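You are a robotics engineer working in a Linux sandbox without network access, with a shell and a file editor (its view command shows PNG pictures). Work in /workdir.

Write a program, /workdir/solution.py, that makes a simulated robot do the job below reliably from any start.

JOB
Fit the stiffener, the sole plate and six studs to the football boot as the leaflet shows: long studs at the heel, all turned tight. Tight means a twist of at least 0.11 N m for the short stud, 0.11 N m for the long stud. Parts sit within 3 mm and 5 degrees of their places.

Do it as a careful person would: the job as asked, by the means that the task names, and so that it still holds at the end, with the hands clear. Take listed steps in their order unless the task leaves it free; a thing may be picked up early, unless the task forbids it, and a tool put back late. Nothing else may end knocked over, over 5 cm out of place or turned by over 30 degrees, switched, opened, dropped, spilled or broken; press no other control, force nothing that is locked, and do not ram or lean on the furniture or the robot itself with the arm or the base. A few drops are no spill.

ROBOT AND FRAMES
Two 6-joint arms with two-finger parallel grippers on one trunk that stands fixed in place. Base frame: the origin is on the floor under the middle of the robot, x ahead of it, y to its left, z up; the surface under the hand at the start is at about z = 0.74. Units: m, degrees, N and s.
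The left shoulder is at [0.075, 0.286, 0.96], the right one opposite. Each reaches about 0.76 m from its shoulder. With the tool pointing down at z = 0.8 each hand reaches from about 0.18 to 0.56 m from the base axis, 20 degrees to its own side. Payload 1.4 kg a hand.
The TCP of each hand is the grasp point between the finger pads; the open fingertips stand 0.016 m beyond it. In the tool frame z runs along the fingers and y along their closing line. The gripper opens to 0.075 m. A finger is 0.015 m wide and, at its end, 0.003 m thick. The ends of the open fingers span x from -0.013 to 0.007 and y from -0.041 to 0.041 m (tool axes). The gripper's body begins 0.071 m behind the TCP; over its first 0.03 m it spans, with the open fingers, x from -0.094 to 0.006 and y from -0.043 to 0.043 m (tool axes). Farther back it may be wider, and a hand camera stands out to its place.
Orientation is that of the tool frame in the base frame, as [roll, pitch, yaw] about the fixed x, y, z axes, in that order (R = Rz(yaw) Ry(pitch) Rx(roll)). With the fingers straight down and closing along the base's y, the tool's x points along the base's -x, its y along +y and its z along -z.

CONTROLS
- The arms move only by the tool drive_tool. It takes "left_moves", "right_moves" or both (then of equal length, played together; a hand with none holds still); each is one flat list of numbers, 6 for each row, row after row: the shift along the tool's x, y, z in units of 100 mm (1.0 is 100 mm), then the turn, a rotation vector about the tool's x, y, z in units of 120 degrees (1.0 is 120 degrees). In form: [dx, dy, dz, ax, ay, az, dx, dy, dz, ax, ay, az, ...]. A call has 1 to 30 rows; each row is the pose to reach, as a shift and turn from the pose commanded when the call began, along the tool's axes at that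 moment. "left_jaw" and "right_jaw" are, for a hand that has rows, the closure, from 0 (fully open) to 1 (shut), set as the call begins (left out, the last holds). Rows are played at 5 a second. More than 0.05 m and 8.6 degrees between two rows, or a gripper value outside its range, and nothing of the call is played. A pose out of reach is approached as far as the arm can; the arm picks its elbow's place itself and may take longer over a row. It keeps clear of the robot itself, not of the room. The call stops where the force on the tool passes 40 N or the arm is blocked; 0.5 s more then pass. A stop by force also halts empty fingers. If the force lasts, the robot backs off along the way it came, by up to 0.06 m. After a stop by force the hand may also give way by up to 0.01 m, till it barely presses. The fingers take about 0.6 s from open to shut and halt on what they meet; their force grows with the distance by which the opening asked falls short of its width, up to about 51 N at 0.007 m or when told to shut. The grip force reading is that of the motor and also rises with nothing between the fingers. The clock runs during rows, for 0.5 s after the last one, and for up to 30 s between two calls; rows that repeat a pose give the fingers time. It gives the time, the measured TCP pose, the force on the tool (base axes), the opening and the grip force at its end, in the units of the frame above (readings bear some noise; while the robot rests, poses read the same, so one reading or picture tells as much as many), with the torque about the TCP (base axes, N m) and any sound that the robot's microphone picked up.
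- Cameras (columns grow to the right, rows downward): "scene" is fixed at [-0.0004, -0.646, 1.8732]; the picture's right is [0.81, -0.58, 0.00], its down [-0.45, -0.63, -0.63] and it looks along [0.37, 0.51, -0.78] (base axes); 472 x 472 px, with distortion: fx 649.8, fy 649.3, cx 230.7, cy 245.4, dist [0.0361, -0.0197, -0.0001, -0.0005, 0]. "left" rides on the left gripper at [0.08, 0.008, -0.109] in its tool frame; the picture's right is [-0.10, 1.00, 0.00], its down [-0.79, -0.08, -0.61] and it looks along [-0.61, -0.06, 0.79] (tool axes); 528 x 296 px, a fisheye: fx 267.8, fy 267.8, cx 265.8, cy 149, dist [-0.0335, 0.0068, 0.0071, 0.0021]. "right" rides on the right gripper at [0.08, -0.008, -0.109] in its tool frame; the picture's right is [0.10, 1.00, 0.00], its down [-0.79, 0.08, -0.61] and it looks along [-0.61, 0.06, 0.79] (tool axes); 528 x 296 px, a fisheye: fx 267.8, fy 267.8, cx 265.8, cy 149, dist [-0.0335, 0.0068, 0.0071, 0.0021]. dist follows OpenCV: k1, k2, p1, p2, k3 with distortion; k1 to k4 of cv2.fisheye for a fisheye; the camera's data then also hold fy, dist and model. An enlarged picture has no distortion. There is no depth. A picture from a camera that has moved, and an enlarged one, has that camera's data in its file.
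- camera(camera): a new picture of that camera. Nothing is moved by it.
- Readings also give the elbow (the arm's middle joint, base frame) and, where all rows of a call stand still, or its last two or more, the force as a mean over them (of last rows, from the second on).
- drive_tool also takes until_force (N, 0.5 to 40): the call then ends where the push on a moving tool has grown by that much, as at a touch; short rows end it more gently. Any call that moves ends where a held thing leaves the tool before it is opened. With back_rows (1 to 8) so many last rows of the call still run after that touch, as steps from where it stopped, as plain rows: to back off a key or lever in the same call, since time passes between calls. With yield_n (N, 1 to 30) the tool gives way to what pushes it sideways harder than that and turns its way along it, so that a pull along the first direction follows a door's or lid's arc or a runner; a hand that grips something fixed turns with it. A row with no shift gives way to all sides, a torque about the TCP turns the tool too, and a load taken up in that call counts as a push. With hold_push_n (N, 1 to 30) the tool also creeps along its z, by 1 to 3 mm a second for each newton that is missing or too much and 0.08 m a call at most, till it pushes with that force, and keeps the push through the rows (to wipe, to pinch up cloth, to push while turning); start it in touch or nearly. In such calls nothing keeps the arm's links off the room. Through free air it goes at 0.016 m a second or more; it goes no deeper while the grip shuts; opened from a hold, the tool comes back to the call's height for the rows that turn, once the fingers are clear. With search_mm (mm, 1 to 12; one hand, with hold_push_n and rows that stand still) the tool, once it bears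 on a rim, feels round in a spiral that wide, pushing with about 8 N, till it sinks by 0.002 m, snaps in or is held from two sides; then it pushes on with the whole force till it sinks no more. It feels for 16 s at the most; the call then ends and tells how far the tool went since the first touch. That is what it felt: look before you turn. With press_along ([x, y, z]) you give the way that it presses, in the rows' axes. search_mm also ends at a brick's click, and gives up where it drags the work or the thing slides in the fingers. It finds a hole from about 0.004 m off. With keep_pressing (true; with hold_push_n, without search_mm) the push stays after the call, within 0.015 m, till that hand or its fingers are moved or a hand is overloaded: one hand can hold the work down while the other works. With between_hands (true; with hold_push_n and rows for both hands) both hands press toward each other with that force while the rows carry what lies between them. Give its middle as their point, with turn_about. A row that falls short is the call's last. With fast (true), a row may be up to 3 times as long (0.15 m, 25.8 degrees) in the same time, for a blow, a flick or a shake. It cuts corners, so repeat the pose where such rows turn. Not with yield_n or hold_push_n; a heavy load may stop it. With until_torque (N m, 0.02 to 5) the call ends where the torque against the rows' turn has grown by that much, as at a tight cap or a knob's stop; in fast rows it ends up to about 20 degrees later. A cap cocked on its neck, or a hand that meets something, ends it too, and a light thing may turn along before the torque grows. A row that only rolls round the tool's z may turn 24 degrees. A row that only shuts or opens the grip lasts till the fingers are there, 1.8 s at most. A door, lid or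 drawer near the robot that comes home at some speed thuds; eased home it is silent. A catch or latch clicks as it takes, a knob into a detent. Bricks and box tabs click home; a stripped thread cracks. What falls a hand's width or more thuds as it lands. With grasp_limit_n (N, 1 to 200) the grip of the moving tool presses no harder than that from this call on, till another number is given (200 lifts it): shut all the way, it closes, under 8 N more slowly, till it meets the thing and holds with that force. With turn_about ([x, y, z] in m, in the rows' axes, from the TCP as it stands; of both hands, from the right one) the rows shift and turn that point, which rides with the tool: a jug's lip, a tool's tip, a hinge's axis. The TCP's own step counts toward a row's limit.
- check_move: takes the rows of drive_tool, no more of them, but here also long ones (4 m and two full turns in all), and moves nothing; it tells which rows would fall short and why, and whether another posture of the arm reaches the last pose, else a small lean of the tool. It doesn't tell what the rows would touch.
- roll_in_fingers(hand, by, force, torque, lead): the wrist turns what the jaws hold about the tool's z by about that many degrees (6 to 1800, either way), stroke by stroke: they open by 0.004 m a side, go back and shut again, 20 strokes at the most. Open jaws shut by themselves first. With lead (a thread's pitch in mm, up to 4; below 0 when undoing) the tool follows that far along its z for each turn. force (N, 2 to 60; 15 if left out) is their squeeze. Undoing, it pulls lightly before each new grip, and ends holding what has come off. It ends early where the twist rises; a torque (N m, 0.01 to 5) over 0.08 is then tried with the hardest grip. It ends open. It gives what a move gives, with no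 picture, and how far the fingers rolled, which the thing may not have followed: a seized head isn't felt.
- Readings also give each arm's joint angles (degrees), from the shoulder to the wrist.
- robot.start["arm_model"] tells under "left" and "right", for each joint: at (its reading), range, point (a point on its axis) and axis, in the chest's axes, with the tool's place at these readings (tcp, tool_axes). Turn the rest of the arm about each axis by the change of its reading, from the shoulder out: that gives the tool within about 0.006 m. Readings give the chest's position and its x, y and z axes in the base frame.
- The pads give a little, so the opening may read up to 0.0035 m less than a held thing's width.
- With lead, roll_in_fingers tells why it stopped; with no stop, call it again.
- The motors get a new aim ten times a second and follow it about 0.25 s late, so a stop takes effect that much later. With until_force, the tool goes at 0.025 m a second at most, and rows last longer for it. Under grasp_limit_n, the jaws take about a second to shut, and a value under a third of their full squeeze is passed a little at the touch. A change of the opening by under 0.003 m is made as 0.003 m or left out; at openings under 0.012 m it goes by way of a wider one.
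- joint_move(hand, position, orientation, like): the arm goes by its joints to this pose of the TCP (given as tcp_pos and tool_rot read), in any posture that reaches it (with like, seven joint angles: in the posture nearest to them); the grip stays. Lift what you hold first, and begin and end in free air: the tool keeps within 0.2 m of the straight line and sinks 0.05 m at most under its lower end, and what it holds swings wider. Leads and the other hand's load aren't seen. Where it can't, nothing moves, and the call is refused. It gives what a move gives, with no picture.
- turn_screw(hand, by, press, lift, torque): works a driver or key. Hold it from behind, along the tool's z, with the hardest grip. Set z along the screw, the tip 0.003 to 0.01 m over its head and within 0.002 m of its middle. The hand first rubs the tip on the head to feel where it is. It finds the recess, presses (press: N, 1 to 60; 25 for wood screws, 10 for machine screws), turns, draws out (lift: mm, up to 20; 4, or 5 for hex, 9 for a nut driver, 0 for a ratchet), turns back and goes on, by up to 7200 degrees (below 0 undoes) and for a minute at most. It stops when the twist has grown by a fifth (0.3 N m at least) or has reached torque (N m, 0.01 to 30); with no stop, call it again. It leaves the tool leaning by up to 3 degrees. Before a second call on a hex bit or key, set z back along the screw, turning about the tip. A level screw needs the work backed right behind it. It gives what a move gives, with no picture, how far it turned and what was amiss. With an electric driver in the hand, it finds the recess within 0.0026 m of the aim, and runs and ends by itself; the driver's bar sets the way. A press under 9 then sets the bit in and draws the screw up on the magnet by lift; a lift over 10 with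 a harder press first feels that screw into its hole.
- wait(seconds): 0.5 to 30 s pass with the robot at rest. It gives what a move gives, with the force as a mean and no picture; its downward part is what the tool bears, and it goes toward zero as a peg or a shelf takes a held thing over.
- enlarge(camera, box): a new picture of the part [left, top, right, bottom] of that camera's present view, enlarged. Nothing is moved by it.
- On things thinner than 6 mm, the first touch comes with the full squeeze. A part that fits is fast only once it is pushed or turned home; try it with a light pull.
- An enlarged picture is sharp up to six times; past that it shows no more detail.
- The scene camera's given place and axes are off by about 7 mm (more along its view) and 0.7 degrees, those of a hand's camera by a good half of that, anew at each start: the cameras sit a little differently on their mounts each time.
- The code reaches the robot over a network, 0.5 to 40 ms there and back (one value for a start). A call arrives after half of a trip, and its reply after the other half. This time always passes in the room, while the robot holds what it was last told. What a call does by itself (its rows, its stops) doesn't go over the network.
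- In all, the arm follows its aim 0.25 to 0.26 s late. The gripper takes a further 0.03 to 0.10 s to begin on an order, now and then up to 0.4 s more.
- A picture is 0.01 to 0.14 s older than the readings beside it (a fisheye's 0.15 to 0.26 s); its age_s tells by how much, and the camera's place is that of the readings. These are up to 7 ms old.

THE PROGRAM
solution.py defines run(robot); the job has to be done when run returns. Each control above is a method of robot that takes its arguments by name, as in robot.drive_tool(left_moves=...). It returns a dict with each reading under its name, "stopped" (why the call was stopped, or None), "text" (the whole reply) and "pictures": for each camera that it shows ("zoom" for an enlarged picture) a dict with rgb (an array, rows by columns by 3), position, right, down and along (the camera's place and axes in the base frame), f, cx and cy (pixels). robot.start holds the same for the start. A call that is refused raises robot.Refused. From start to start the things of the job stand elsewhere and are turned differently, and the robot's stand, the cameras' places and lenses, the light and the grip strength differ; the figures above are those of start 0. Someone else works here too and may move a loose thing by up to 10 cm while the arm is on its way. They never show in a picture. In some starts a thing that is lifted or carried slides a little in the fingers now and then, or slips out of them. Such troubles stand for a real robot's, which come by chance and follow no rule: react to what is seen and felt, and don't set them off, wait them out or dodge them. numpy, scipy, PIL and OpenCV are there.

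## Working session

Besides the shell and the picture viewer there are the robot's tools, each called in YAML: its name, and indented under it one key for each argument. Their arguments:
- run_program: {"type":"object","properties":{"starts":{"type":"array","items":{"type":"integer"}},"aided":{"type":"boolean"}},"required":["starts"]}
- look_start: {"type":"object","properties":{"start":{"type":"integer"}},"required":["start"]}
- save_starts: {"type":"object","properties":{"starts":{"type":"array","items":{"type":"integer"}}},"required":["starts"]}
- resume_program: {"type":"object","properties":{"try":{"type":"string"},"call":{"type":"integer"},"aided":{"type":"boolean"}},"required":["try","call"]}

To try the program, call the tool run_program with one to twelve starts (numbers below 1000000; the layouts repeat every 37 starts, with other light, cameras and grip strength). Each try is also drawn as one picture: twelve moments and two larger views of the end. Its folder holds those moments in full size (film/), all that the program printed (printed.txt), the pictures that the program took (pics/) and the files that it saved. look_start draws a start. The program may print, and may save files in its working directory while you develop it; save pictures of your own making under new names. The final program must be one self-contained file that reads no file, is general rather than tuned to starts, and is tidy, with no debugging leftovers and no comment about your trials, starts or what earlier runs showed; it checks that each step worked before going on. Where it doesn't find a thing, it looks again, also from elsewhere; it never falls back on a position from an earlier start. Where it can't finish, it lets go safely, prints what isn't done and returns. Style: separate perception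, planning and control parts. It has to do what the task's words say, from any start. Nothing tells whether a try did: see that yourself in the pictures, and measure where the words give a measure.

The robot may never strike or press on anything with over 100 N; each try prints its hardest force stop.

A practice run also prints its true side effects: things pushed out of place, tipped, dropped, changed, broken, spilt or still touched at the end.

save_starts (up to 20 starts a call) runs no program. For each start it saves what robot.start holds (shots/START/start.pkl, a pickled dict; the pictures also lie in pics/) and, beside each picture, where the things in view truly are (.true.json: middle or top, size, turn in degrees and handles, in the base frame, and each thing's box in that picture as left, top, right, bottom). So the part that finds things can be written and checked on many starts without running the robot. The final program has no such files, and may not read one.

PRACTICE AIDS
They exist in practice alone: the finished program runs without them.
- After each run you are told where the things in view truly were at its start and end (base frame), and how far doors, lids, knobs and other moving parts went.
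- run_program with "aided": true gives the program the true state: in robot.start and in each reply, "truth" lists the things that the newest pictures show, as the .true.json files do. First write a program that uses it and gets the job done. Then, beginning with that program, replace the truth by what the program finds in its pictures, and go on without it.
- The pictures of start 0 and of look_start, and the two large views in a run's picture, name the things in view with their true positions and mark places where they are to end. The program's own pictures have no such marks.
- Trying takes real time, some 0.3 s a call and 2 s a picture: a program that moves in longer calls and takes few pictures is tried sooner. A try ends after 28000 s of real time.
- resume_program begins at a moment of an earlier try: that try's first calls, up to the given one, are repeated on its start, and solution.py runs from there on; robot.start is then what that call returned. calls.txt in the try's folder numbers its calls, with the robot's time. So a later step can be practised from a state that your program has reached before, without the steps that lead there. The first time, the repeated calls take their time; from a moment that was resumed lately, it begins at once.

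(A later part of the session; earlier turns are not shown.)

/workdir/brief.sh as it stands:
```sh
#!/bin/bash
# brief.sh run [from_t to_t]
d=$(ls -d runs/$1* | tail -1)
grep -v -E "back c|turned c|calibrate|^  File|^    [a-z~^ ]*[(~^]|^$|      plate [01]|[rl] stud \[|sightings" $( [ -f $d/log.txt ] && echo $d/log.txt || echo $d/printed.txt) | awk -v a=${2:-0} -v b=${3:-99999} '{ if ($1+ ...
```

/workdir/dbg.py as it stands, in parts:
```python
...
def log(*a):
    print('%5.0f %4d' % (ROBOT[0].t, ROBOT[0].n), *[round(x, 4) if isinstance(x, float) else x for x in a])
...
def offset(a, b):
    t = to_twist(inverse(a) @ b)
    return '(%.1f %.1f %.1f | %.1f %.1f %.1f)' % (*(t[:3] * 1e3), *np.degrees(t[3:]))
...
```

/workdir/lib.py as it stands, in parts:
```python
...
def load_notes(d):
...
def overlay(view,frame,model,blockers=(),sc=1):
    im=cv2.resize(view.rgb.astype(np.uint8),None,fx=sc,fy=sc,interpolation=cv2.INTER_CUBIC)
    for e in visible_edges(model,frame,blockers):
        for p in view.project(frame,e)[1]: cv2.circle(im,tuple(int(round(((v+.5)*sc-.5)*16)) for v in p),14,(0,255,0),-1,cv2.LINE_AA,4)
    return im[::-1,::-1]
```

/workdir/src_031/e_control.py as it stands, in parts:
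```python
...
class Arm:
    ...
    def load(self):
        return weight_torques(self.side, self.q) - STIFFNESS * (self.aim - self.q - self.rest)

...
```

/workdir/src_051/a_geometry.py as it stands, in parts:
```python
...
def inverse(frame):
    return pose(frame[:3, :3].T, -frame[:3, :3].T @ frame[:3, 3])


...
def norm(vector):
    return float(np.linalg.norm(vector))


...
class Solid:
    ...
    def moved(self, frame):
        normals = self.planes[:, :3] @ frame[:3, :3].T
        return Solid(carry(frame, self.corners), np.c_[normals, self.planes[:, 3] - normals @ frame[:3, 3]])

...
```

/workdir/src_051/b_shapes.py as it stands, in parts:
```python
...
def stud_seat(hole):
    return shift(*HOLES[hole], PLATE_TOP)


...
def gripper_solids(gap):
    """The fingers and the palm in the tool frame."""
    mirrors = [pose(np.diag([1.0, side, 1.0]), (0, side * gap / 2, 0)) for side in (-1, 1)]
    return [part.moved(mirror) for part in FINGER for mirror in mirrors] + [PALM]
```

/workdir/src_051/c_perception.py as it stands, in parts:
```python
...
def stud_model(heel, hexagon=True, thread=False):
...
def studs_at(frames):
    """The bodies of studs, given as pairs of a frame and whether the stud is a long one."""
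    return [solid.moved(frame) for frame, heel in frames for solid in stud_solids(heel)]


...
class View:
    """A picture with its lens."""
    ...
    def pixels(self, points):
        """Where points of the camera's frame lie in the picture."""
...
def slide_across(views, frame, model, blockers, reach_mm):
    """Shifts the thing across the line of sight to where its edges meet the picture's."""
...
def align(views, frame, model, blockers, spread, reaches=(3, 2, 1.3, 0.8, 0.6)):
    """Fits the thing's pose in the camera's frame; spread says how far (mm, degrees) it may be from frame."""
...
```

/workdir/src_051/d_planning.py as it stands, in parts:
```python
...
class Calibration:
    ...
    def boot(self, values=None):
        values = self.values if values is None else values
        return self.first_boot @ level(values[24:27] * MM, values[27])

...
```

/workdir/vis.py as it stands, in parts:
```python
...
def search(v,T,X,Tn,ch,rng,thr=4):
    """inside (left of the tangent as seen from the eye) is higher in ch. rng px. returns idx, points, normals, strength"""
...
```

```bash
cd /workdir && cat dbg.py full.py; ls -d runs/04* runs/05* | sed 's/_start.*//' | uniq -c; grep -l "turned c" runs/04*/log.txt | head -30
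```

```text
import pickle, time, os, base64, io
np.set_printoptions(precision=2, suppress=True, linewidth=220)
_N = [0]
STATE = None
ROBOT = [None]
def show(arm, views, tag, *things):
    """things: (model, base pose)"""
    back = inverse(arm.camera)
    for view in views:
        im = view.rgb.astype(np.uint8).copy()
        for model, frame in things:
            for edge in visible_edges(model, back @ frame, arm.blockers()):
                for p in view.project(back @ frame, edge)[1]:
                    cv2.circle(im, tuple(int(round(v * 16)) for v in p), 12, (0, 255, 0), -1, cv2.LINE_AA, 4)
        _N[0] += 1
        cv2.imwrite('o%03d_%s.jpg' % (_N[0], tag), im[::-1, ::-1, ::-1], [cv2.IMWRITE_JPEG_QUALITY, 92])
def fmt(T):
    return '%s yaw %.1f tilt %.1f' % (T[:3, 3] * 1e3, yaw_of(T), tilt_of(T))
class Counted:
    def __init__(self, robot):
        self.r, self.n, self.start, self.Refused, self.truth = robot, 0, robot.start, robot.Refused, {}
        ROBOT[0] = self; self.t = 0
    def __getattr__(self, name):
        f = getattr(self.r, name)
        def call(**k):
            r = f(**k); self.n += 1; self.t = r.get('t', self.t)
            if r.get('truth'): self.truth = r['truth']
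            return r
        return call
class _P(pickle.Pickler):
    def persistent_id(self, o):
        if isinstance(o, Counted): return 'robot'
        if isinstance(o, type) and o.__name__ in globals() and globals()[o.__name__] is o and o.__module__ == __name__: return 'c:' + o.__name__
        if isinstance(o, np.ndarray) and o.size > 50000: return 'big'
def checkpoint(name, robot, state):
    b = io.BytesIO(); _P(b).dump((state, robot.n))
    open('ck_%s.pkl' % name, 'wb').write(b.getvalue()); print('CHECKPOINT', name, robot.n)
def restore(robot):
    class U(pickle.Unpickler):
        def persistent_load(self, p):
            return robot if p == 'robot' else None if p == 'big' else globals()[p[2:]]
    state, robot.n = U(io.BytesIO(base64.b64decode(STATE))).load()
    return state
_play = Arm.play
def _logged(self, aims, gap=None, **options):
    q, aim = self.q.copy(), self.aim.copy()
    try:
        _play(self, aims, gap, **options)
    finally:
        with open('moves.pkl', 'ab') as f:
            pickle.dump(dict(side=self.side, q0=q, aim0=aim, aims=np.array(aims), q=self.q.copy(), gap=self.gap, t=self.reply['t'], force=self.reply[self.side + '_force'], moment=self.reply[self.side + '_moment'], joints=self.joints, options=options), f)
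Arm.play = _logged
def truth(robot, word):
    t = robot.truth; t = t.get('things', t) if isinstance(t, dict) else t
    return [x for x in t if word in x['name']]
def log(*a):
    print('%5.0f %4d' % (ROBOT[0].t, ROBOT[0].n), *[round(x, 4) if isinstance(x, float) else x for x in a])
def dump(arm, views, tag, frame, **more):
    with open('notes.pkl', 'ab') as f:
        pickle.dump(dict(n=_N[0], tag=tag, side=arm.side, camera=arm.camera, tool=arm.tool, gap=arm.gap, frame=frame, boot=arm.boot if arm.calibration.first_boot is not None else None,
                         views=[v.__dict__ | {'rgb': cv2.imencode('.jpg', v.rgb.astype(np.uint8), [cv2.IMWRITE_JPEG_QUALITY, 97, cv2.IMWRITE_JPEG_SAMPLING_FACTOR, cv2.IMWRITE_JPEG_SAMPLING_FACTOR_444])[1]} for v in views], **more), f)
def note(arm, views, tag, model, s):
    show(arm, views, tag.replace(' ', '_'), (model, s.pose))
    dump(arm, views, tag, s.pose)
    log('  o%03d' % _N[0], arm.side[0], tag, fmt(s.pose), '%.2f' % s.support, s.count)
def offset(a, b):
    t = to_twist(inverse(a) @ b)
    return '(%.1f %.1f %.1f | %.1f %.1f %.1f)' % (*(t[:3] * 1e3), *np.degrees(t[3:]))
def tr(word):
    return [(x['centre'], x['yaw'], x['tilt']) for x in truth(ROBOT[0], word)]
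def state(arm, tag, place):
    r = arm.reply; s = arm.side
    log('   ', tag, 'c', (corner_of(arm.tool) - place) * 1e3, 'hd %.1f' % heading_of(arm.tool), 'lag', arm.aim - arm.q - arm.rest, 'gap', arm.gap, r[s + '_grip_force'], 'M', r[s + '_moment'], 'F', r[s + '_force'], [x for x in r['text'].split('\n') if 'sound' in x or 'hear' in x or 'crack' in x])
def snapshot(job):
    import traceback; print(''.join(traceback.format_exc().splitlines(True)[-9:-1]))
    _N[0] += 1; log('snapshot o%03d' % _N[0], job.left.gap, job.right.gap)
    for c in ('scene', 'left', 'right'):
        cv2.imwrite('o%03d_trouble_%s.jpg' % (_N[0], c), job.robot.r.camera(camera=c)['pictures'][c]['rgb'][..., ::-1]); job.robot.n += 1
def together(*models):
    return lambda eye: [edge for model in models for edge in model(eye)]

def run(robot):
    import sys, contextlib
    robot = Counted(robot)
    with open('log.txt', 'w', buffering=1) as f, contextlib.redirect_stdout(f):
        if STATE is None:
            Job(robot).carry_out()
        else:
            restore(robot).carry_out(FIRST)
    print(''.join(l for l in open('log.txt') if l.startswith(('Trouble', 'Not done', 'All parts')))[-700:])
      1 runs/040
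      1 runs/041
      1 runs/042
     12 runs/043
      8 runs/044
      1 runs/045
      1 runs/046
     12 runs/047
      1 runs/048
      1 runs/049
      1 runs/050
      9 runs/051
     12 runs/052
     12 runs/053
runs/044_start117/log.txt
runs/044_start129/log.txt
runs/044_start130/log.txt
runs/044_start133/log.txt
runs/044_start135/log.txt
runs/044_start137/log.txt
runs/044_start140/log.txt
runs/044_start146/log.txt
```

```bash
cd /workdir && cat > an50.py <<'E'
import re, glob, sys, numpy as np
np.set_printoptions(precision=2, suppress=True, linewidth=200)
rows=[]
for f in sum((sorted(glob.glob('runs/%s_*/log.txt' % r)) for r in sys.argv[1:]), []):
    hole=None; last={}
    for l in open(f):
        m=re.match(r'CHECKPOINT held(\d)',l)
        if m: hole=int(m[1])
        m=re.search(r'o(\d+) ([rl]) stud \[.*tilt \S+ (\S+) (\d+)',l)
        if m: last[m[2]]=(float(m[3]),int(m[4]),int(m[1]))
        m=re.search(r'held \((.*)\) slid \((.*)\)',l)
        if m:
            rows.append((f[5:-8],hole,last['r'],last['l'],np.array(m[2].replace('|','').split(),float)))
for h in range(6):
    R=[r for r in rows if r[1]==h]
    print(h,len(R),'r sup',np.percentile([r[2][0] for r in R],[0,5,50]),'l sup',np.percentile([r[3][0] for r in R],[0,5,50]),'slid mean',np.mean([r[4] for r in R],0),'max',np.abs([r[4] for r in R]).max(0))
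for r in rows:
    if np.linalg.norm(r[4][:3])>3.5 or np.hypot(*r[4][3:5])>5 or abs(r[4][5])>8 or min(r[2][0],r[3][0])<0.45: print(r)
E
python an50.py 051 053; python an50.py 044
```

```text
0 79 r sup [0.59 0.62 0.81] l sup [0.91 0.94 1.  ] slid mean [-0.4  -0.21  0.3  -0.4   0.75 -0.26] max [1.5 0.5 0.6 1.3 1.9 2.1]
1 76 r sup [0.74 0.78 0.88] l sup [0.89 0.92 1.  ] slid mean [-0.27 -0.05  0.27 -0.45  0.46 -0.9 ] max [1.2 0.2 0.8 1.9 1.2 2.7]
2 78 r sup [0.51 0.57 0.7 ] l sup [0.89 0.91 0.97] slid mean [-0.31 -0.16  0.34 -0.44  0.25 -0.72] max [1.3 0.9 0.8 1.5 1.8 5.6]
3 72 r sup [0.65 0.7  0.82] l sup [0.86 0.94 1.  ] slid mean [-0.11  0.06  0.27 -0.23  0.2  -0.61] max [1.2 0.3 1.1 1.2 0.8 2.7]
4 82 r sup [0.76 0.8  0.89] l sup [0.7  0.78 0.86] slid mean [-0.78 -0.09  0.37 -0.21  0.04 -0.19] max [1.9 0.4 0.8 0.9 1.3 3.6]
5 92 r sup [0.42 0.78 0.9 ] l sup [0.49 0.61 0.83] slid mean [-0.67  0.02  0.16 -0.1  -0.   -0.46] max [2.9 2.7 0.9 2.  1.2 2.9]
('051_start109', 5, (0.42, 23, 216), (0.86, 38, 217), array([-0.1,  2.6,  0.7,  0.3, -1. , -1.5]))
0 25 r sup [0.69 0.72 0.8 ] l sup [0.94 0.94 1.  ] slid mean [-0.56 -0.18  0.48  0.23  0.66  0.33] max [1.  0.4 1.  1.7 1.2 3.3]
1 20 r sup [0.87 0.88 0.93] l sup [0.85 0.85 0.97] slid mean [-0.08 -0.07  0.08 -0.57  0.64 -0.46] max [0.6 0.2 0.2 1.1 1.  1.7]
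2 25 r sup [0.59 0.6  0.73] l sup [0.91 0.91 1.  ] slid mean [ 0.19 -0.04  0.36 -0.9   0.27 -0.26] max [0.6 0.4 0.7 3.9 1.5 2.4]
3 22 r sup [0.77 0.78 0.84] l sup [0.9  0.91 1.  ] slid mean [-0.19  0.01  0.17 -0.05  0.45 -0.14] max [0.6 0.2 0.4 0.8 0.7 1.2]
4 23 r sup [0.74 0.79 0.85] l sup [0.52 0.55 0.8 ] slid mean [-0.57 -0.08  0.29 -0.2   0.18 -0.9 ] max [1.2 0.3 0.7 0.5 0.7 2.1]
5 16 r sup [0.82 0.86 0.91] l sup [0.59 0.6  0.83] slid mean [-0.43 -0.03  0.02 -0.2   0.2  -0.72] max [1.  0.2 0.3 0.5 0.6 2.4]
```

```bash
cd /workdir && cat lib.py | head -40; cat runs/052_start304/pics/545_zoom.json; grep -n -A12 "CHECKPOINT held1" runs/053_start304/log.txt | cut -c1-150
```

```text
import glob,pickle,io,base64
exec(''.join(open(f).read() for f in sorted(glob.glob('/workdir/src/[a-z]_*.py'))+['/workdir/dbg.py']))
def load_ck(path):
    class U(pickle.Unpickler):
        def persistent_load(self, p):
            return None if p in('robot','big') else globals()[p[2:]]
    return U(open(path,'rb')).load()[0]
def load_moves(path):
    out=[]
    with open(path,'rb') as f:
        while True:
            try: out.append(pickle.load(f))
            except EOFError: return out

def rundir(d): return d if os.path.isdir(d) else sorted(glob.glob('/workdir/runs/%s*'%d))[-1]
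def load_notes(d):
    out=load_moves(rundir(d)+'/notes.pkl')
    for n in out:
        vs=[]
        for v in n['views']:
            w=View.__new__(View); w.__dict__.update(v); w.rgb=cv2.imdecode(v['rgb'],1).astype(np.float32); vs.append(w)
        n['views']=vs
        n['blockers']=[s.moved(inverse(n['camera'])@n['tool']) for s in gripper_solids(n['gap'])]
        n['local']=inverse(n['camera'])@n['frame']
    return out
def overlay(view,frame,model,blockers=(),sc=1):
    im=cv2.resize(view.rgb.astype(np.uint8),None,fx=sc,fy=sc,interpolation=cv2.INTER_CUBIC)
    for e in visible_edges(model,frame,blockers):
        for p in view.project(frame,e)[1]: cv2.circle(im,tuple(int(round(((v+.5)*sc-.5)*16)) for v in p),14,(0,255,0),-1,cv2.LINE_AA,4)
    return im[::-1,::-1]
{"position": [0.4151, -0.1811, 0.939], "right": [-0.7179, 0.6905, -0.0884], "down": [0.0402, 0.1679, 0.985], "along": [0.695, 0.7036, -0.1483], "f": 733.3, "cx": 218.4, "cy": 440.2, "age_s": 0.218}173:CHECKPOINT held1 314
174-  391  316       plate 0.91 172 (-0.6 1.1 0.0 | -0.3 -0.1 0.1) [0. 0. 0.]
175-  392  318       plate 0.95 118 (-0.6 0.7 -0.0 | -0.4 -0.2 0.2) [0. 0. 0.]
176-  392  318   o131 r stud [510.08 -85.88 877.92] yaw 40.8 tilt 0.8 0.87 34
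177-  392  318       stud (1.0 0.9 12.6 | 0.6 -1.3 130.7)
178-  392  319       plate 0.97 116 (-0.3 0.3 0.4 | -0.4 -0.2 0.2) [0. 0. 0.]
179-  392  319   o132 l stud [513.56 -87.17 882.37] yaw 40.4 tilt 0.6 1.00 36
180-  392  319       stud (1.6 0.2 12.8 | -0.0 -1.0 129.7)
181-  392  319 held (1.6 0.2 12.8 | 0.0 -1.1 130.0) slid (-0.6 -0.1 0.3 | -0.2 0.9 -0.8)
182-  394  321       plate 0.94 117 (-0.3 0.5 -0.2 | -0.4 -0.2 0.1) [0. 0. 0.]
183-  394  321   o133 r stud [511.28 -83.51 879.12] yaw 41.2 tilt 0.9 0.87 34
184-  394  321       stud (-1.7 2.3 13.9 | 1.1 -1.3 131.1)
185-  394  322       plate 0.97 116 (-0.3 0.3 0.4 | -0.4 -0.2 0.2) [0. 0. 0.]
```

```bash
cd /workdir && cat > an51.py <<'E'
from lib import *
import json
N={n['n']:n for n in load_notes('053_start304')}
def pic(k):
    p=json.load(open(f'runs/052_start304/pics/{k}_zoom.json')); p['rgb']=cv2.imread(f'runs/052_start304/pics/{k}_zoom.png')[...,::-1]; return View(p)
ims=[]
for k,n in ((545,131),(546,132)):
    v=pic(k); n=N[n]; cam=n['camera']; boot=inverse(cam)@n['boot']
    fitted=studs_at([(boot@stud_seat(h),False) for h in (0,2)])
    bl=n['blockers']+fitted
    if k==546:
        tool=boot@inverse(N[131]['boot'])@N[131]['tool']; bl+=[s.moved(tool) for s in gripper_solids(N[131]['gap'])]
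    hid=bl+studs_at([(n['local'],False)])
    p=align([v],slide_across([v],boot,plate_model,hid,4),plate_model,hid,(2,2,2,.4,.4,.4))
    print('plate',p.support,offset(boot,p.pose))
    m=stud_model(False,thread=True)
    for w in (0,1,3):
        f=slide_across([v],n['local'],m,bl,3*w) if w else n['local']
        s=align([v],f,m,bl,np.multiply((1,1,1,1.5,1.5,4),max(w,1)))
        print(k,w,s.support,s.count,offset(n['local'],s.pose),offset(stud_seat(1),inverse(p.pose)@s.pose))
        im=overlay(v,s.pose,m,bl,2); c=(v.size-v.pixels(n['local'][:3,3]))*2
        im=cv2.getRectSubPix(np.ascontiguousarray(im),(450,450),tuple(map(float,c))); ims.append(im)
cv2.imwrite('v/m304.png',np.vstack([np.hstack(ims[:3]),np.hstack(ims[3:])])[...,::-1])
E
python an51.py
```

```text
plate 0.12598425196850394 (-1.1 -1.1 1.7 | 0.1 0.1 -0.0)
545 0 0.6097560975609756 25 (-0.1 -0.0 -0.2 | 0.7 0.2 0.2) (1.5 3.1 11.2 | 0.1 0.1 131.0)
545 1 0.6046511627906976 26 (0.1 0.0 -0.3 | 0.7 0.6 0.3) (1.4 3.2 11.1 | -0.3 0.3 131.1)
545 3 0.5818181818181818 32 (-3.9 0.8 -0.1 | -6.1 3.4 -9.9) (3.4 -0.3 11.3 | -6.8 -5.8 120.7)
plate 0.9369369369369369 (1.1 2.4 0.1 | 0.3 -0.4 -0.5)
546 0 0.0 0 (0.1 0.4 -1.0 | 0.0 -0.4 0.0) (0.2 -0.7 12.0 | 0.3 -0.3 130.5)
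546 1 0.0 0 (-0.5 0.8 -1.6 | 0.0 -0.2 -0.0) (0.2 -1.5 11.4 | 0.0 -0.2 130.5)
546 3 0.90625 29 (7.3 -4.8 7.6 | -0.2 1.7 -4.8) (-0.6 8.1 20.7 | -2.1 0.5 125.6)
```

View /workdir/v/m304.png

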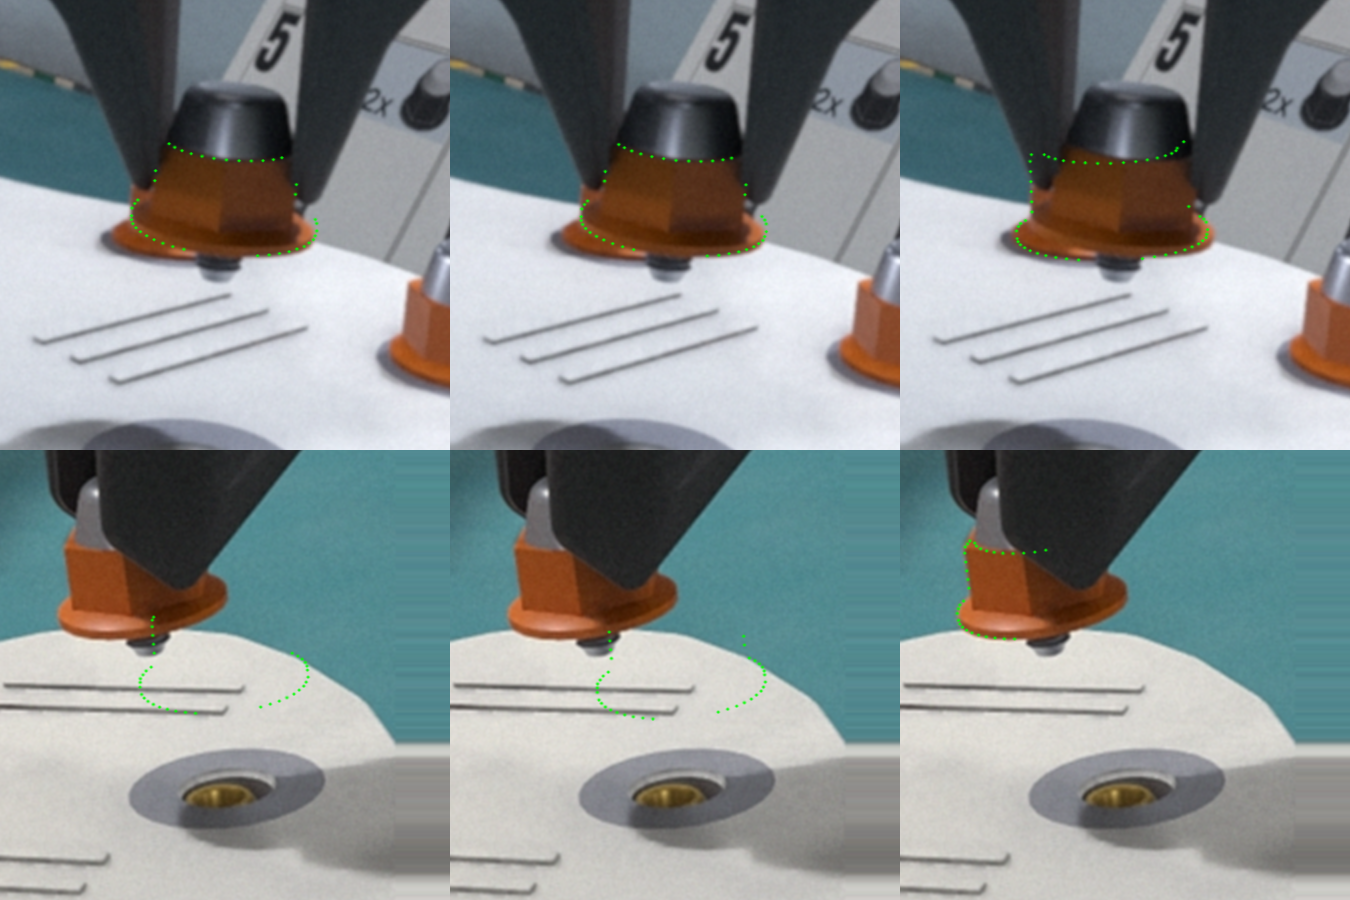

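```bash
cd /workdir && python - <<'E'
import re,glob,numpy as np
np.set_printoptions(precision=1, suppress=True, linewidth=200)
n=0
for f in sorted(glob.glob('runs/0[345]*/log.txt')):
    H=[np.array(m.replace('|','').split(),float) for m in re.findall(r' hold \((.*)\)',open(f).read())]
    n+=1
    big=[(i,h) for i,h in enumerate(H) if np.linalg.norm(h[:3])>3.5 or np.linalg.norm(h[3:])>3]
    if big: print(f,len(H),big)
print(n)
E
grep -B8 -A3 "left the tool" runs/027_start1/printed.txt | cut -c1-200 | head -40; grep -h -E "^Trouble" runs/0[345]*/log.txt | sed 's/row [0-9]*/row N/' | sort | uniq -c | sort -rn | cut -c1-200
```

```text
runs/035_start5/log.txt 2 [(0, array([ 4.4,  0. , -0.2,  0.7, -0.4,  0.5]))]
runs/035_start9/log.txt 4 [(0, array([ 4.1,  0.7, -0.1,  1.9, -0. ,  1.1]))]
runs/037_start15/log.txt 4 [(3, array([-0.2, -0.8, -1.8, -4.8,  0.3,  0.3]))]
runs/037_start5/log.txt 4 [(0, array([ 4.1,  0.4,  0.2,  1.6, -0.2,  1.1]))]
runs/037_start6/log.txt 8 [(2, array([ 3.2,  0.1, -2. ,  0.6, -1.6, -0.3]))]
runs/039_start17/log.txt 4 [(0, array([ 4. , -0.4, -0.1,  0.2, -0.4, -0.5]))]
runs/039_start24/log.txt 4 [(0, array([ 4.2, -0.3, -0.5,  1. , -0.1, -1. ]))]
runs/039_start26/log.txt 4 [(0, array([ 4.8, -0.5, -0.7, -0.6, -0.3, -0.7]))]
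runs/039_start29/log.txt 4 [(0, array([ 4. , -0.5, -0.6,  0.5, -0.5, -0.2]))]
runs/043_start101/log.txt 4 [(0, array([-0.7,  2.6,  2.9,  0.3, -0.1,  0.2]))]
runs/044_start117/log.txt 4 [(3, array([-0.1, -0.7, -1.6, -4.2,  0.3,  0.2]))]
runs/044_start137/log.txt 4 [(0, array([ 3.8,  0.2, -0.5,  0.6, -0.4, -0.6]))]
runs/044_start146/log.txt 4 [(0, array([ 4.7,  2.5,  0.4,  2.9, -0.4,  1.4]))]
runs/051_start112/log.txt 4 [(3, array([ -0.1,  -2.4,  -4.1, -10.6,   0.9,  -0.2]))]
runs/051_start124/log.txt 4 [(3, array([-0.2, -0.7, -1.9, -4.7,  0.4,  0.4]))]
runs/051_start146/log.txt 4 [(3, array([ 0. , -0.8, -1.6, -4. ,  0.2, -0.2]))]
runs/051_start183/log.txt 4 [(0, array([ 3.7,  0.9,  0.3,  2.8, -0.1,  1.1]))]
runs/051_start242/log.txt 5 [(4, array([-0.1, -0.4, -1.3, -3.2,  0.2,  0.3]))]
runs/053_start304/log.txt 4 [(0, array([ 4.1, -1.1, -0.2,  0.9, -0.2, -0.7]))]
runs/053_start331/log.txt 4 [(0, array([ 8.1,  6.4,  0.4,  2.7, -0.5, -1.4]))]
runs/053_start404/log.txt 4 [(3, array([-0.2, -0.6, -1.5, -4.2, -0.1,  0.4]))]
runs/053_start405/log.txt 6 [(0, array([ 2.8,  1.8, -0.3,  3.1, -0.2,  0.8]))]
78
  File "solution.py", line 1168, in swing
    self.play([self.aim] * wait + self.rows(aims, pace) + aims[-1:] * 2, gap, **options)
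    ~~~~~~~~~^^^^^^^^^^^^^^^^^^^^^^^^^^^^^^^^^^^^^^^^^^^^^^^^^^^^^^^^^^^^^^^^^^^^^^^^^^^
  File "solution.py", line 1541, in _logged
    _play(self, aims, gap, **options)
    ~~~~~^^^^^^^^^^^^^^^^^^^^^^^^^^^^
  File "solution.py", line 1035, in play
    raise Trouble("the %s arm was stopped (%s)" % (self.side, self.reply["stopped"] or "out of reach"))
<run_path>.Trouble: the right arm was stopped (stopped in row 5 (right hand): the held thing left the tool; the commanded pose is now the measured one)
     26 Trouble: the stud block is not where it was.
     15 Trouble: the left arm was stopped (out of reach).
     12 Trouble: a stud has slid in the fingers.
      8 Trouble: the left camera doesn't see the sole plate where it should be.
      7 Trouble: the stiffener is not to be seen over the boot.
      7 Trouble: the right arm was stopped (out of reach).
      5 Trouble: the stiffener is not where it was.
      4 Trouble: the stiffener has left its seat.
      4 Trouble: the fingers missed the stiffener.
      3 Trouble: the stiffener stays out of reach.
      3 Trouble: the right arm was stopped (stopped in row N (right hand): the force on the tool passed its limit at 40 N (the readings are from after the stop); the commanded pose is now the measured
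      3 Trouble: the left arm was stopped (stopped in row N (left hand): the held thing left the tool; the commanded pose is now the measured one).
      2 Trouble: the sole plate is not where it was.
      2 Trouble: the right camera doesn't see its fingers.
      2 Trouble: the left camera doesn't see the stiffener where it should be.
      2 Trouble: the left arm was stopped (stopped in row N (left hand): the force on the tool passed its limit at 40 N (the readings are from after the stop); the commanded pose is now the measured o
      2 Trouble: a stud doesn't take in its thread.
      1 Trouble: the stiffener lies out of reach.
      1 Trouble: the sole plate has slid far in the fingers.
      1 Trouble: the left arm was stopped (stopped in row N (left hand): the force on the tool passed its limit at 43 N (the readings are from after the stop); the commanded pose is now the measured o
      1 Trouble: no short stud is left in the block.
```

```bash
cd /workdir && for d in 037_start25 031_start0; do f=runs/$d/log.txt; [ -f $f ] || f=runs/$d/printed.txt; grep -v -E "^  File|^    [a-z~^ ]*[(~^]|^$" $f | grep -B5 -A4 "left the tool" | cut -c1-170; echo; done; ./brief.sh 053_start405 70 260 | cut -c1-130; ./brief.sh 053_start331 70 140 | cut -c1-130
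```

```text
  174  152   o072 l sole plate [504.13 328.19 739.34] yaw -89.7 tilt 0.2 0.92 207
  176  153 gap 0.039
  178  156   o074 l sole plate [500.54 328.03 775.8 ] yaw -89.8 tilt 1.2 0.96 259
  178  156 hold (-0.4 0.2 0.1 | 0.0 -0.0 -0.2)
  182  160   o076 r boot [530.97  -1.62 863.77] yaw -90.0 tilt 0.2 1.00 243
Trouble: the left arm was stopped (stopped in row 7 (left hand): the held thing left the tool; the commanded pose is now the measured one).
    self.play(aims + aims[-1:] * hold, gap, **options)
    _play(self, aims, gap, **options)
    raise Stopped("the %s arm was stopped (%s)" % (self.side, cause))
  186  163 snapshot o077 0.0 0.075

CHECKPOINT step2 145
  148  149   o078 l spot sole plate [467.76 339.04 738.16] yaw -82.2 tilt 0.3 1.00 297
  152  152   o080 l sole plate [469.37 337.87 736.47] yaw -82.0 tilt 0.4 0.99 309
  160  158   o082 l sole plate [469.56 339.31 736.09] yaw -81.9 tilt 0.3 0.96 220
  162  159 gap 0.0389
Trouble: the left arm was stopped (stopped in row 6 (left hand): the held thing left the tool; the commanded pose is now the measured one).
    self.play(aims + aims[-1:] * hold, gap, **options)
    _play(self, aims, gap, **options)
    raise Stopped("the %s arm was stopped (%s)" % (self.side, cause))
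  165  161 snapshot o083 0.0 0.0751

   72   76 calibration [ -0.36   0.22  -0.18   7.35   1.55  -0.57   0.1    0.05   0.03   0.11  -0.13   0.49   0.12   0.01   0.01  
CHECKPOINT step1 77
   79   80   o045 l spot stiffener [649.51 310.48 740.37] yaw 101.4 tilt 0.5 1.00 110
   83   82   o046 l stiffener [650.41 308.77 738.37] yaw 101.5 tilt 0.6 1.00 114
   95   88   o047 l stiffener [651.63 311.05 738.81] yaw 101.9 tilt 0.6 1.00 117
  102   93   o048 l stiffener [651.45 310.76 738.92] yaw 101.9 tilt 0.7 1.00 109
  104   94 gap 0.0107
  106   96   o049 l stiffener [652.74 308.32 775.65] yaw -47.6 tilt 1.9 0.97 96
  106   96 hold (2.8 1.8 -0.3 | 3.1 -0.2 0.8)
  112  100   o051 r boot [500.18   3.83 869.14] yaw -89.4 tilt 0.3 0.76 224
  118  102   o052 l stiffener [521.83  32.87 897.87] yaw -90.3 tilt 2.8 0.97 96
  118  102 hold (0.1 -0.0 0.1 | -1.5 0.1 -0.5)
  125  107   o053 r stiffener [500.39  35.42 874.72] yaw -89.9 tilt 1.8 0.99 95
  125  108   o054 l stiffener [516.17  34.96 869.69] yaw -90.2 tilt 2.2 1.00 97
  125  110   o056 l boot [514.96   2.55 864.59] yaw -90.3 tilt 0.6 0.93 257
  125  110 lay (0.3 1.0 7.3 | 1.7 -0.7 0.1)
  128  112 pressed
  128  113   o057 r stiffener [502.27  37.14 865.79] yaw -88.5 tilt 1.3 0.95 90
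  128  114   o058 l stiffener [514.98  36.63 863.78] yaw -90.1 tilt 0.9 0.99 96
  128  116   o060 l boot [515.44   2.46 864.86] yaw -90.3 tilt 0.6 0.86 196
  128  116 lay (-0.2 -0.5 0.8 | -0.9 0.5 0.3)
  133  120   o061 r stiffener [501.88  37.18 865.63] yaw -88.2 tilt 3.2 0.94 109
  133  121   o062 l stiffener [515.21  36.49 864.17] yaw -90.2 tilt 1.1 0.93 110
  133  123   o064 l boot [516.     3.43 865.54] yaw -90.6 tilt 0.3 0.90 291
  133  123 let go (-0.3 -0.9 0.5 | -2.5 0.5 0.5)
Trouble: the stiffener has left its seat.
    self.lay(STIFFENER, shift(*POCKET), 6 * MM, 25, 0.7)
    raise Trouble("the %s has left its seat" % thing.name)
  133  123 snapshot o065 0.0307 0.0751
  149  133   o066 l spot stiffener [517.11  35.81 861.75] yaw 89.0 tilt 1.2 0.98 111
  152  135   o067 l stiffener [514.    33.47 862.82] yaw 89.8 tilt 0.9 0.87 104
  169  143   o068 l stiffener [515.91  35.33 864.08] yaw 89.9 tilt 0.7 0.96 120
  175  148   o069 l stiffener [516.01  35.61 864.4 ] yaw 89.9 tilt 0.7 0.94 118
  177  149 gap 0.0107
  184  152   o070 l stiffener [326.5  371.06 992.92] yaw 14.7 tilt 27.6 1.00 94
  184  152 hold (2.1 0.2 -1.3 | 0.8 -1.3 -0.2)
  190  156   o072 r boot [500.56   3.31 868.43] yaw -89.5 tilt 0.3 0.73 231
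  196  158   o073 l stiffener [519.5   36.34 903.47] yaw -88.6 tilt 3.6 1.00 93
  196  158 hold (-0.8 0.1 0.4 | -0.1 0.2 0.0)
  208  165   o074 r stiffener [499.29  33.9  875.88] yaw -89.9 tilt 2.2 0.94 92
  208  166   o075 l stiffener [516.23  34.63 871.15] yaw -90.0 tilt 2.0 1.00 93
  208  168   o077 l boot [516.33   2.56 864.54] yaw -90.0 tilt 0.4 0.98 238
  208  168 lay (0.7 -0.1 8.7 | 1.9 -0.4 0.1)
  216  174   o078 r stiffener [498.98  34.64 874.3 ] yaw -89.9 tilt 2.0 0.93 91
  216  175   o079 l stiffener [516.06  35.82 869.35] yaw -89.8 tilt 1.7 1.00 93
  216  177   o081 l boot [516.05   2.69 864.66] yaw -90.0 tilt 0.4 0.97 230
  216  177 lay (-0.3 0.0 6.7 | 1.7 -0.2 0.2)
  224  183   o082 r stiffener [501.38  34.35 876.36] yaw -89.8 tilt 1.5 1.00 98
  224  184   o083 l stiffener [517.62  34.6  871.99] yaw -90.0 tilt 2.1 1.00 93
  224  186   o085 l boot [515.63   2.32 864.61] yaw -90.1 tilt 0.4 0.98 241
  224  186 lay (0.5 1.9 9.4 | 1.6 -0.5 0.1)
  228  190   o086 r stiffener [500.65  34.26 873.41] yaw -90.0 tilt 2.1 0.94 92
  228  191   o087 l stiffener [517.09  34.35 868.47] yaw -90.0 tilt 2.0 1.00 94
  228  193   o089 l boot [515.62   1.96 864.51] yaw -90.1 tilt 0.4 0.95 216
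  228  193 lay (0.3 1.5 6.1 | 1.8 -0.4 0.1)
  232  195 pressed
  232  196   o090 r stiffener [501.33  35.95 866.3 ] yaw -88.9 tilt 0.3 0.99 98
  232  197   o091 l stiffener [516.78  34.21 863.23] yaw -90.1 tilt 2.2 0.98 91
  232  199   o093 l boot [516.36   1.53 864.68] yaw -90.2 tilt 0.4 0.97 198
  232  199 lay (-0.1 0.3 0.6 | 0.4 0.3 0.2)
  237  203   o094 r stiffener [501.3   35.79 866.23] yaw -88.9 tilt 0.6 0.98 114
  237  204   o095 l stiffener [516.83  37.58 864.03] yaw -89.9 tilt 1.8 0.96 94
  237  206   o097 l boot [516.42   2.39 864.88] yaw -90.2 tilt 0.2 0.99 252
  237  206 let go (-0.1 0.3 0.3 | -0.5 0.1 0.2)
CHECKPOINT step2 206
  241  210   o099 l spot sole plate [434.17 292.21 741.86] yaw -71.0 tilt 0.4 1.00 325
  245  213   o101 l sole plate [432.08 292.4  740.68] yaw -71.0 tilt 0.4 0.99 322
  253  220   o103 l sole plate [432.45 293.33 740.67] yaw -70.8 tilt 0.5 0.98 219
  255  221 gap 0.0389
  257  224   o105 l sole plate [428.92 291.47 777.19] yaw -70.7 tilt 1.1 0.97 271
  257  224 hold (0.5 0.1 0.0 | -0.1 -0.0 0.3)
  260  228   o107 r boot [499.19   4.37 868.39] yaw -89.3 tilt 0.4 0.99 255
   76   80   o045 l spot stiffener [650.51 312.41 740.51] yaw 101.6 tilt 0.5 1.00 110
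   81   82   o046 l stiffener [652.02 308.95 737.53] yaw 101.5 tilt 0.4 1.00 86
   94   90   o047 l stiffener [651.51 312.04 738.28] yaw 102.0 tilt 0.5 1.00 116
  104   97   o048 l stiffener [651.11 311.98 737.91] yaw 102.2 tilt 0.6 0.97 106
  112  104   o049 l stiffener [651.19 312.09 737.89] yaw 102.0 tilt 0.7 0.99 105
  114  105 gap 0.0105
  116  107   o050 l stiffener [662.45 305.43 774.32] yaw -49.6 tilt 1.1 0.99 96
  116  107 hold (8.1 6.4 0.4 | 2.7 -0.5 -1.4)
  122  111   o052 r boot [501.17   3.58 868.38] yaw -89.7 tilt 0.1 0.87 257
  128  113   o053 l stiffener [520.9   35.83 893.42] yaw -89.2 tilt 4.2 0.97 95
  128  113 hold (-0.3 -0.0 0.2 | 0.3 0.1 0.3)
  139  120   o054 r stiffener [502.84  34.4  874.79] yaw -89.8 tilt 0.9 1.00 98
  139  121   o055 l stiffener [517.84  35.38 869.42] yaw -89.7 tilt 1.5 1.00 99
  139  123   o057 l boot [515.58   4.01 863.41] yaw -90.0 tilt 0.3 0.96 287
  139  123 lay (1.0 2.3 8.1 | 1.2 -0.2 0.2)
```

```bash
cd /workdir && grep -E "step |stroke stopped|standing" runs/044_start130/log.txt | sed -E 's/ lag \[[^]]*\]//; s/ F \[.*//' | awk '/step/{print; p=1; next} p{print; p=0}' | cut -c1-130 | tail -75
```

```text
  555  316     step 0.20 c [ 0.11 -0.86 -1.26] hd -0.5 gap 0.0131 57.0 M [-0.14, 0.17, 0.31]
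  556  317     step 0.22 c [-0.61  0.28 -1.16] hd -3.2 gap 0.0131 57.1 M [-0.14, 0.09, 0.33]
  557  318     step 0.30 c [-0.68  0.45 -1.14] hd -6.0 gap 0.0131 57.1 M [-0.06, 0.02, 0.41]
  560  321 standing (-0.8 0.4 0.1 | 0.0 0.1 84.8) 0.0
  878  424     step 0.18 c [-0.48  0.94  0.19] hd -2.0 gap 0.0131 56.6 M [-0.13, 0.06, 0.29]
  879  425     step 0.25 c [-0.58  1.15  0.08] hd -5.2 gap 0.0131 56.9 M [0.01, -0.05, 0.36]
  880  426     step 0.23 c [-0.7   1.18  0.12] hd -8.0 gap 0.0131 57.3 M [-0.06, 0.08, 0.34]
  883  429 standing (-0.8 0.2 0.2 | 0.0 0.1 82.8) 0.0
 1204  537     step 0.16 c [0.23 1.01 0.31] hd -4.1 gap 0.0128 57.4 M [-0.02, -0.07, 0.27]
 1206  538     step 0.15 c [0.19 1.19 0.14] hd -7.1 gap 0.0128 57.1 M [-0.13, 0.01, 0.26]
 1207  539     step 0.21 c [ 0.08  0.98 -0.  ] hd -10.0 gap 0.0128 56.6 M [0.11, 0.0, 0.32]
 1208  540     step 0.29 c [-0.02  1.16  0.01] hd -12.7 gap 0.0128 57.3 M [0.01, -0.02, 0.4]
 1211  543 standing (-0.9 0.4 0.2 | -0.0 0.0 78.6) 0.0
 1558  666     step 0.21 c [ 0.63 -0.16 -0.12] hd -1.6 gap 0.0131 55.8 M [-0.13, 0.09, 0.32]
 1559  667     step 0.23 c [ 0.02  0.92 -0.15] hd -4.8 gap 0.0131 56.0 M [-0.01, -0.08, 0.34]
 1562  670 standing (-0.8 0.3 0.4 | -0.0 0.0 87.4) 0.0
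 1900  786     step 0.16 c [ 0.78  0.65 -0.34] hd -59.5 gap 0.0134 55.1 M [-0.02, 0.1, 0.25]
 1908  790     step 0.23 c [-0.73  0.24 -0.32] hd -2.3 gap 0.0131 57.2 M [-0.16, 0.14, 0.32]
 1909  791     step 0.25 c [-0.78  0.37 -0.2 ] hd -5.3 gap 0.0131 57.1 M [0.05, 0.11, 0.34]
 1912  794 standing (-0.7 0.2 0.1 | 0.0 0.1 85.3) 0.0
 2235  900     step 0.21 c [ 1.03  1.01 -0.18] hd -54.8 gap 0.0131 57.1 M [0.1, 0.13, 0.31]
 2236  901     step 0.21 c [ 1.36  0.84 -0.12] hd -57.8 gap 0.0131 57.2 M [0.08, 0.1, 0.31]
 2237  902     step 0.22 c [ 1.3   0.8  -0.11] hd -60.8 gap 0.0131 57.5 M [0.03, 0.02, 0.32]
 2245  906     step 0.28 c [-0.66  0.95  0.6 ] hd -3.7 gap 0.0131 57.1 M [0.01, -0.06, 0.38]
 2246  907     step 0.32 c [-0.83  0.89  0.64] hd -6.3 gap 0.0131 56.5 M [0.02, 0.1, 0.42]
 2249  910 standing (-1.5 0.0 -0.3 | 0.0 0.1 84.0) 0.0
```

```bash
cd /workdir && cat > an52.py <<'E'
import re,glob,sys
for f in sum((sorted(glob.glob('runs/%s_*/log.txt' % r)) for r in sys.argv[1:]), []):
    out=[]; cur=[]; turned=[]
    for l in open(f):
        m=re.search(r'turned c.* hd (\S+).* gap (\S+) \S+ M \[\S+ \S+ (\S+)\]',l)
        if m:
            turned.append(float(m[3]))
            if cur: cur.append('T%s'%m[3])
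        m=re.search(r'step (\S+) c.* hd (\S+)',l)
        if m:
            if not cur: cur=['n%d'%len(turned), str(turned[-3:]), 'hd'+m[2]]
            cur.append(m[1])
        if ' back c' in l and cur: cur.append('|')
        if l.startswith('CHECKPOINT step') and cur: print(f[5:-8],' '.join(cur)); cur=[]; turned=[]
E
python an52.py 044 | cut -c1-170
```

```text
044_start117 n28 [0.09, 0.11, 0.02] hd0.3 0.19 0.24 0.22
044_start117 n28 [0.09, 0.1, 0.08] hd-3.0 0.20 0.23 0.29
044_start117 n28 [0.1, 0.14, 0.01] hd-6.3 0.17 0.23 0.28
044_start117 n28 [0.11, 0.11, -0.01] hd-5.1 0.13 0.19 | 0.27 0.30
044_start117 n28 [0.11, 0.14, -0.02] hd-57.0 0.14 0.22 | 0.26 0.27
044_start117 n28 [0.1, 0.11, 0.05] hd-57.2 0.17 0.20 0.24 | 0.32 0.35
044_start129 n28 [0.08, 0.11, 0.08] hd0.6 0.20 0.22 0.28
044_start129 n28 [0.1, 0.1, 0.02] hd-4.5 0.20 0.21 0.21 | 0.26 0.34
044_start129 n28 [0.09, 0.08, 0.05] hd-5.7 0.18 0.22 0.24
044_start129 n28 [0.09, 0.09, 0.05] hd-1.9 0.21 0.23 | 0.26 0.29
044_start129 n28 [0.09, 0.13, 0.0] hd-55.9 0.16 0.16 | 0.21 0.26
044_start129 n28 [0.09, 0.12, 0.03] hd-54.6 0.20 0.22 0.26
044_start130 n28 [0.13, 0.12, 0.18] hd-0.5 0.20 0.22 0.30
044_start130 n28 [0.07, 0.13, -0.03] hd-2.0 0.18 0.25 0.23
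044_start130 n28 [0.11, 0.09, 0.05] hd-4.1 0.16 0.15 0.21 0.29
044_start130 n28 [0.1, 0.12, 0.05] hd-1.6 0.21 0.23
044_start130 n28 [0.12, 0.09, 0.2] hd-59.5 0.16 | 0.23 0.25
044_start130 n28 [0.1, 0.1, 0.09] hd-54.8 0.21 0.21 0.22 | 0.28 0.32
044_start133 n28 [0.1, 0.08, 0.04] hd3.7 0.19 0.22 0.26
044_start133 n28 [0.13, 0.12, 0.04] hd-1.7 0.20 0.19 0.25 0.30
044_start135 n28 [0.08, 0.08, 0.15] hd1.7 0.17 0.22 0.29
044_start135 n28 [0.13, 0.12, 0.05] hd-0.7 0.17 0.13 0.17 0.25 | 0.30 0.31
044_start135 n28 [0.07, 0.1, 0.07] hd-6.2 0.15 0.22 0.24
044_start135 n28 [0.12, 0.08, 0.05] hd1.2 0.18 0.21 0.23 | 0.30 0.31
044_start135 n28 [0.07, 0.1, 0.01] hd-55.1 0.16 0.14 0.21 | 0.28 0.30
044_start135 n28 [0.13, 0.1, 0.09] hd-55.2 0.20 0.19 0.28
044_start137 n28 [0.12, 0.11, 0.19] hd-0.8 0.20 0.23 0.27
044_start137 n28 [0.09, 0.13, 0.11] hd-3.5 0.19 0.20 0.27
044_start137 n28 [0.11, 0.11, 0.05] hd-8.9 0.21 0.16 | 0.26 0.27
044_start137 n28 [0.11, 0.07, -0.01] hd-2.6 0.18 0.16 | 0.19 0.25 0.34
044_start137 n28 [0.1, 0.11, 0.07] hd-57.2 0.17 0.21 0.21 | 0.30 0.34
044_start137 n28 [0.11, 0.15, 0.16] hd-54.5 0.18 0.22 0.27
044_start140 n28 [0.11, 0.09, 0.03] hd2.8 0.18 0.22 0.24
044_start140 n28 [0.1, 0.08, 0.05] hd-0.4 0.16 0.22 0.25
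044_start140 n28 [0.08, 0.08, 0.13] hd-6.6 0.11 0.21 0.24
044_start140 n28 [0.13, 0.13, 0.05] hd-0.0 0.14 0.20 0.21 | 0.30 0.26
044_start140 n28 [0.11, 0.11, 0.06] hd-57.7 0.20 0.17 | 0.30 0.31
044_start140 n29 [0.1, 0.21, 0.08] hd-4.1 0.15 0.21 0.23
044_start146 n28 [0.13, 0.11, 0.0] hd3.4 0.18 0.24 0.30
044_start146 n28 [0.12, 0.09, 0.02] hd-3.0 0.13 0.21 0.24
044_start146 n28 [0.1, 0.08, 0.2] hd-10.2 0.16 | 0.19 0.22 0.28
044_start146 n29 [0.09, 0.14, 0.02] hd48.7 0.12 0.14 0.23 0.21 0.25
044_start146 n28 [0.1, 0.12, 0.0] hd-54.5 0.16 0.17 0.20 | 0.24 0.30
044_start146 n28 [0.12, 0.1, 0.04] hd-53.2 0.20 0.22 0.30
```

```bash
cd /workdir && ls runs/052_start331/pics | grep -v json | sort -n | sed 's/_zoom.png//; s/.png//' | tr '\n' ' ' | cut -c1-1500; grep -n -E "camera|joint_move" runs/052_start331/calls.txt | head -20
```

```text
000_left 000_right 000_scene 003 004 007_left 008 009 011 012 014 015 018 019 021 022 024 025 028 029 031 032 034 035 038 039 041 042 046 047 049_right 050 052 054 055 057 058 061 062 064 065 067 068 071 072 074 075 077 078 081 082 084 085 089_left 090 093 103 110 114 117 118 121 129 130 131 132 137 138 139 140 144 145 146 147 151 152 153 154 157_left 158 159 161 162 167 168 171 172 175 176 179 180 188 189 195 196 200 201 209 210 213 214 223 224 231 232 235 236 245 246 253 254 260 261 268 269 275 276 283 284 287 288 295 296 299 300 302 303 311 312 314 315 322 323 325 326 329 330 335 336 343 344 347 348 352 353 355_right 356 357 359 360 361 364 365 368 369 374 375 382 384 385 389 390 394 395 397 398 402 403 413 420 437 455 472 494 496 497 498 500 501 508 509 513 514 520 523 524 528 529 533 534 538 539 549 558 574 591 607 629 631 632 633 635 636 641 642 644 645 652 654 655 661 662 664 665 671 672 675 676 682 683 690 691 701 706 722 738 754 775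 777 778 779 781 782 789 790 796 798 799 803 804 810 811 822 828 843 859 875 896 898 899 900 902 903 910 911 917 919 920 928 929 935 936 940 941 951 961 976 992 1008 1032 1034 1035 1036 1038 1039 1046 1047 1052 1053 1060 1062 1063 1068 1069 1079 1088 1103 1119 1134 1156 
6:6 7.9 s camera
44:44 42.7 s camera
79:79 76.1 s camera
137:137 149.3 s camera
320:320 372.2 s camera
438:438 723.4 s joint_move
439:439 724.1 s joint_move
565:565 1092.4 s joint_move
566:566 1093.1 s joint_move
706:706 1465.4 s joint_move
707:707 1466.1 s joint_move
823:823 1801.7 s joint_move
824:824 1802.4 s joint_move
952:952 2170.0 s joint_move
953:953 2170.7 s joint_move
1076:1076 2517.9 s joint_move
1077:1077 2518.6 s joint_move
```

```bash
cd /workdir && python - <<'E'
import cv2, numpy as np
ims=[]
for n in (209,210,213,214,235,236,299,300,314,315,347,348):
    im=cv2.imread(f'runs/052_start331/pics/{n}_zoom.png')[::-1,::-1]
    s=min(470/im.shape[1],330/im.shape[0]); im=cv2.resize(im,None,fx=s,fy=s,interpolation=cv2.INTER_AREA)
    c=np.zeros((330,470,3),np.uint8); c[:im.shape[0],:im.shape[1]]=im
    cv2.putText(c,str(n),(5,20),0,0.7,(0,255,255),2); ims.append(c)
cv2.imwrite('v/m331.png',np.vstack([np.hstack(ims[i:i+4]) for i in (0,4,8)]))
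E
```

```text
(no output)
```

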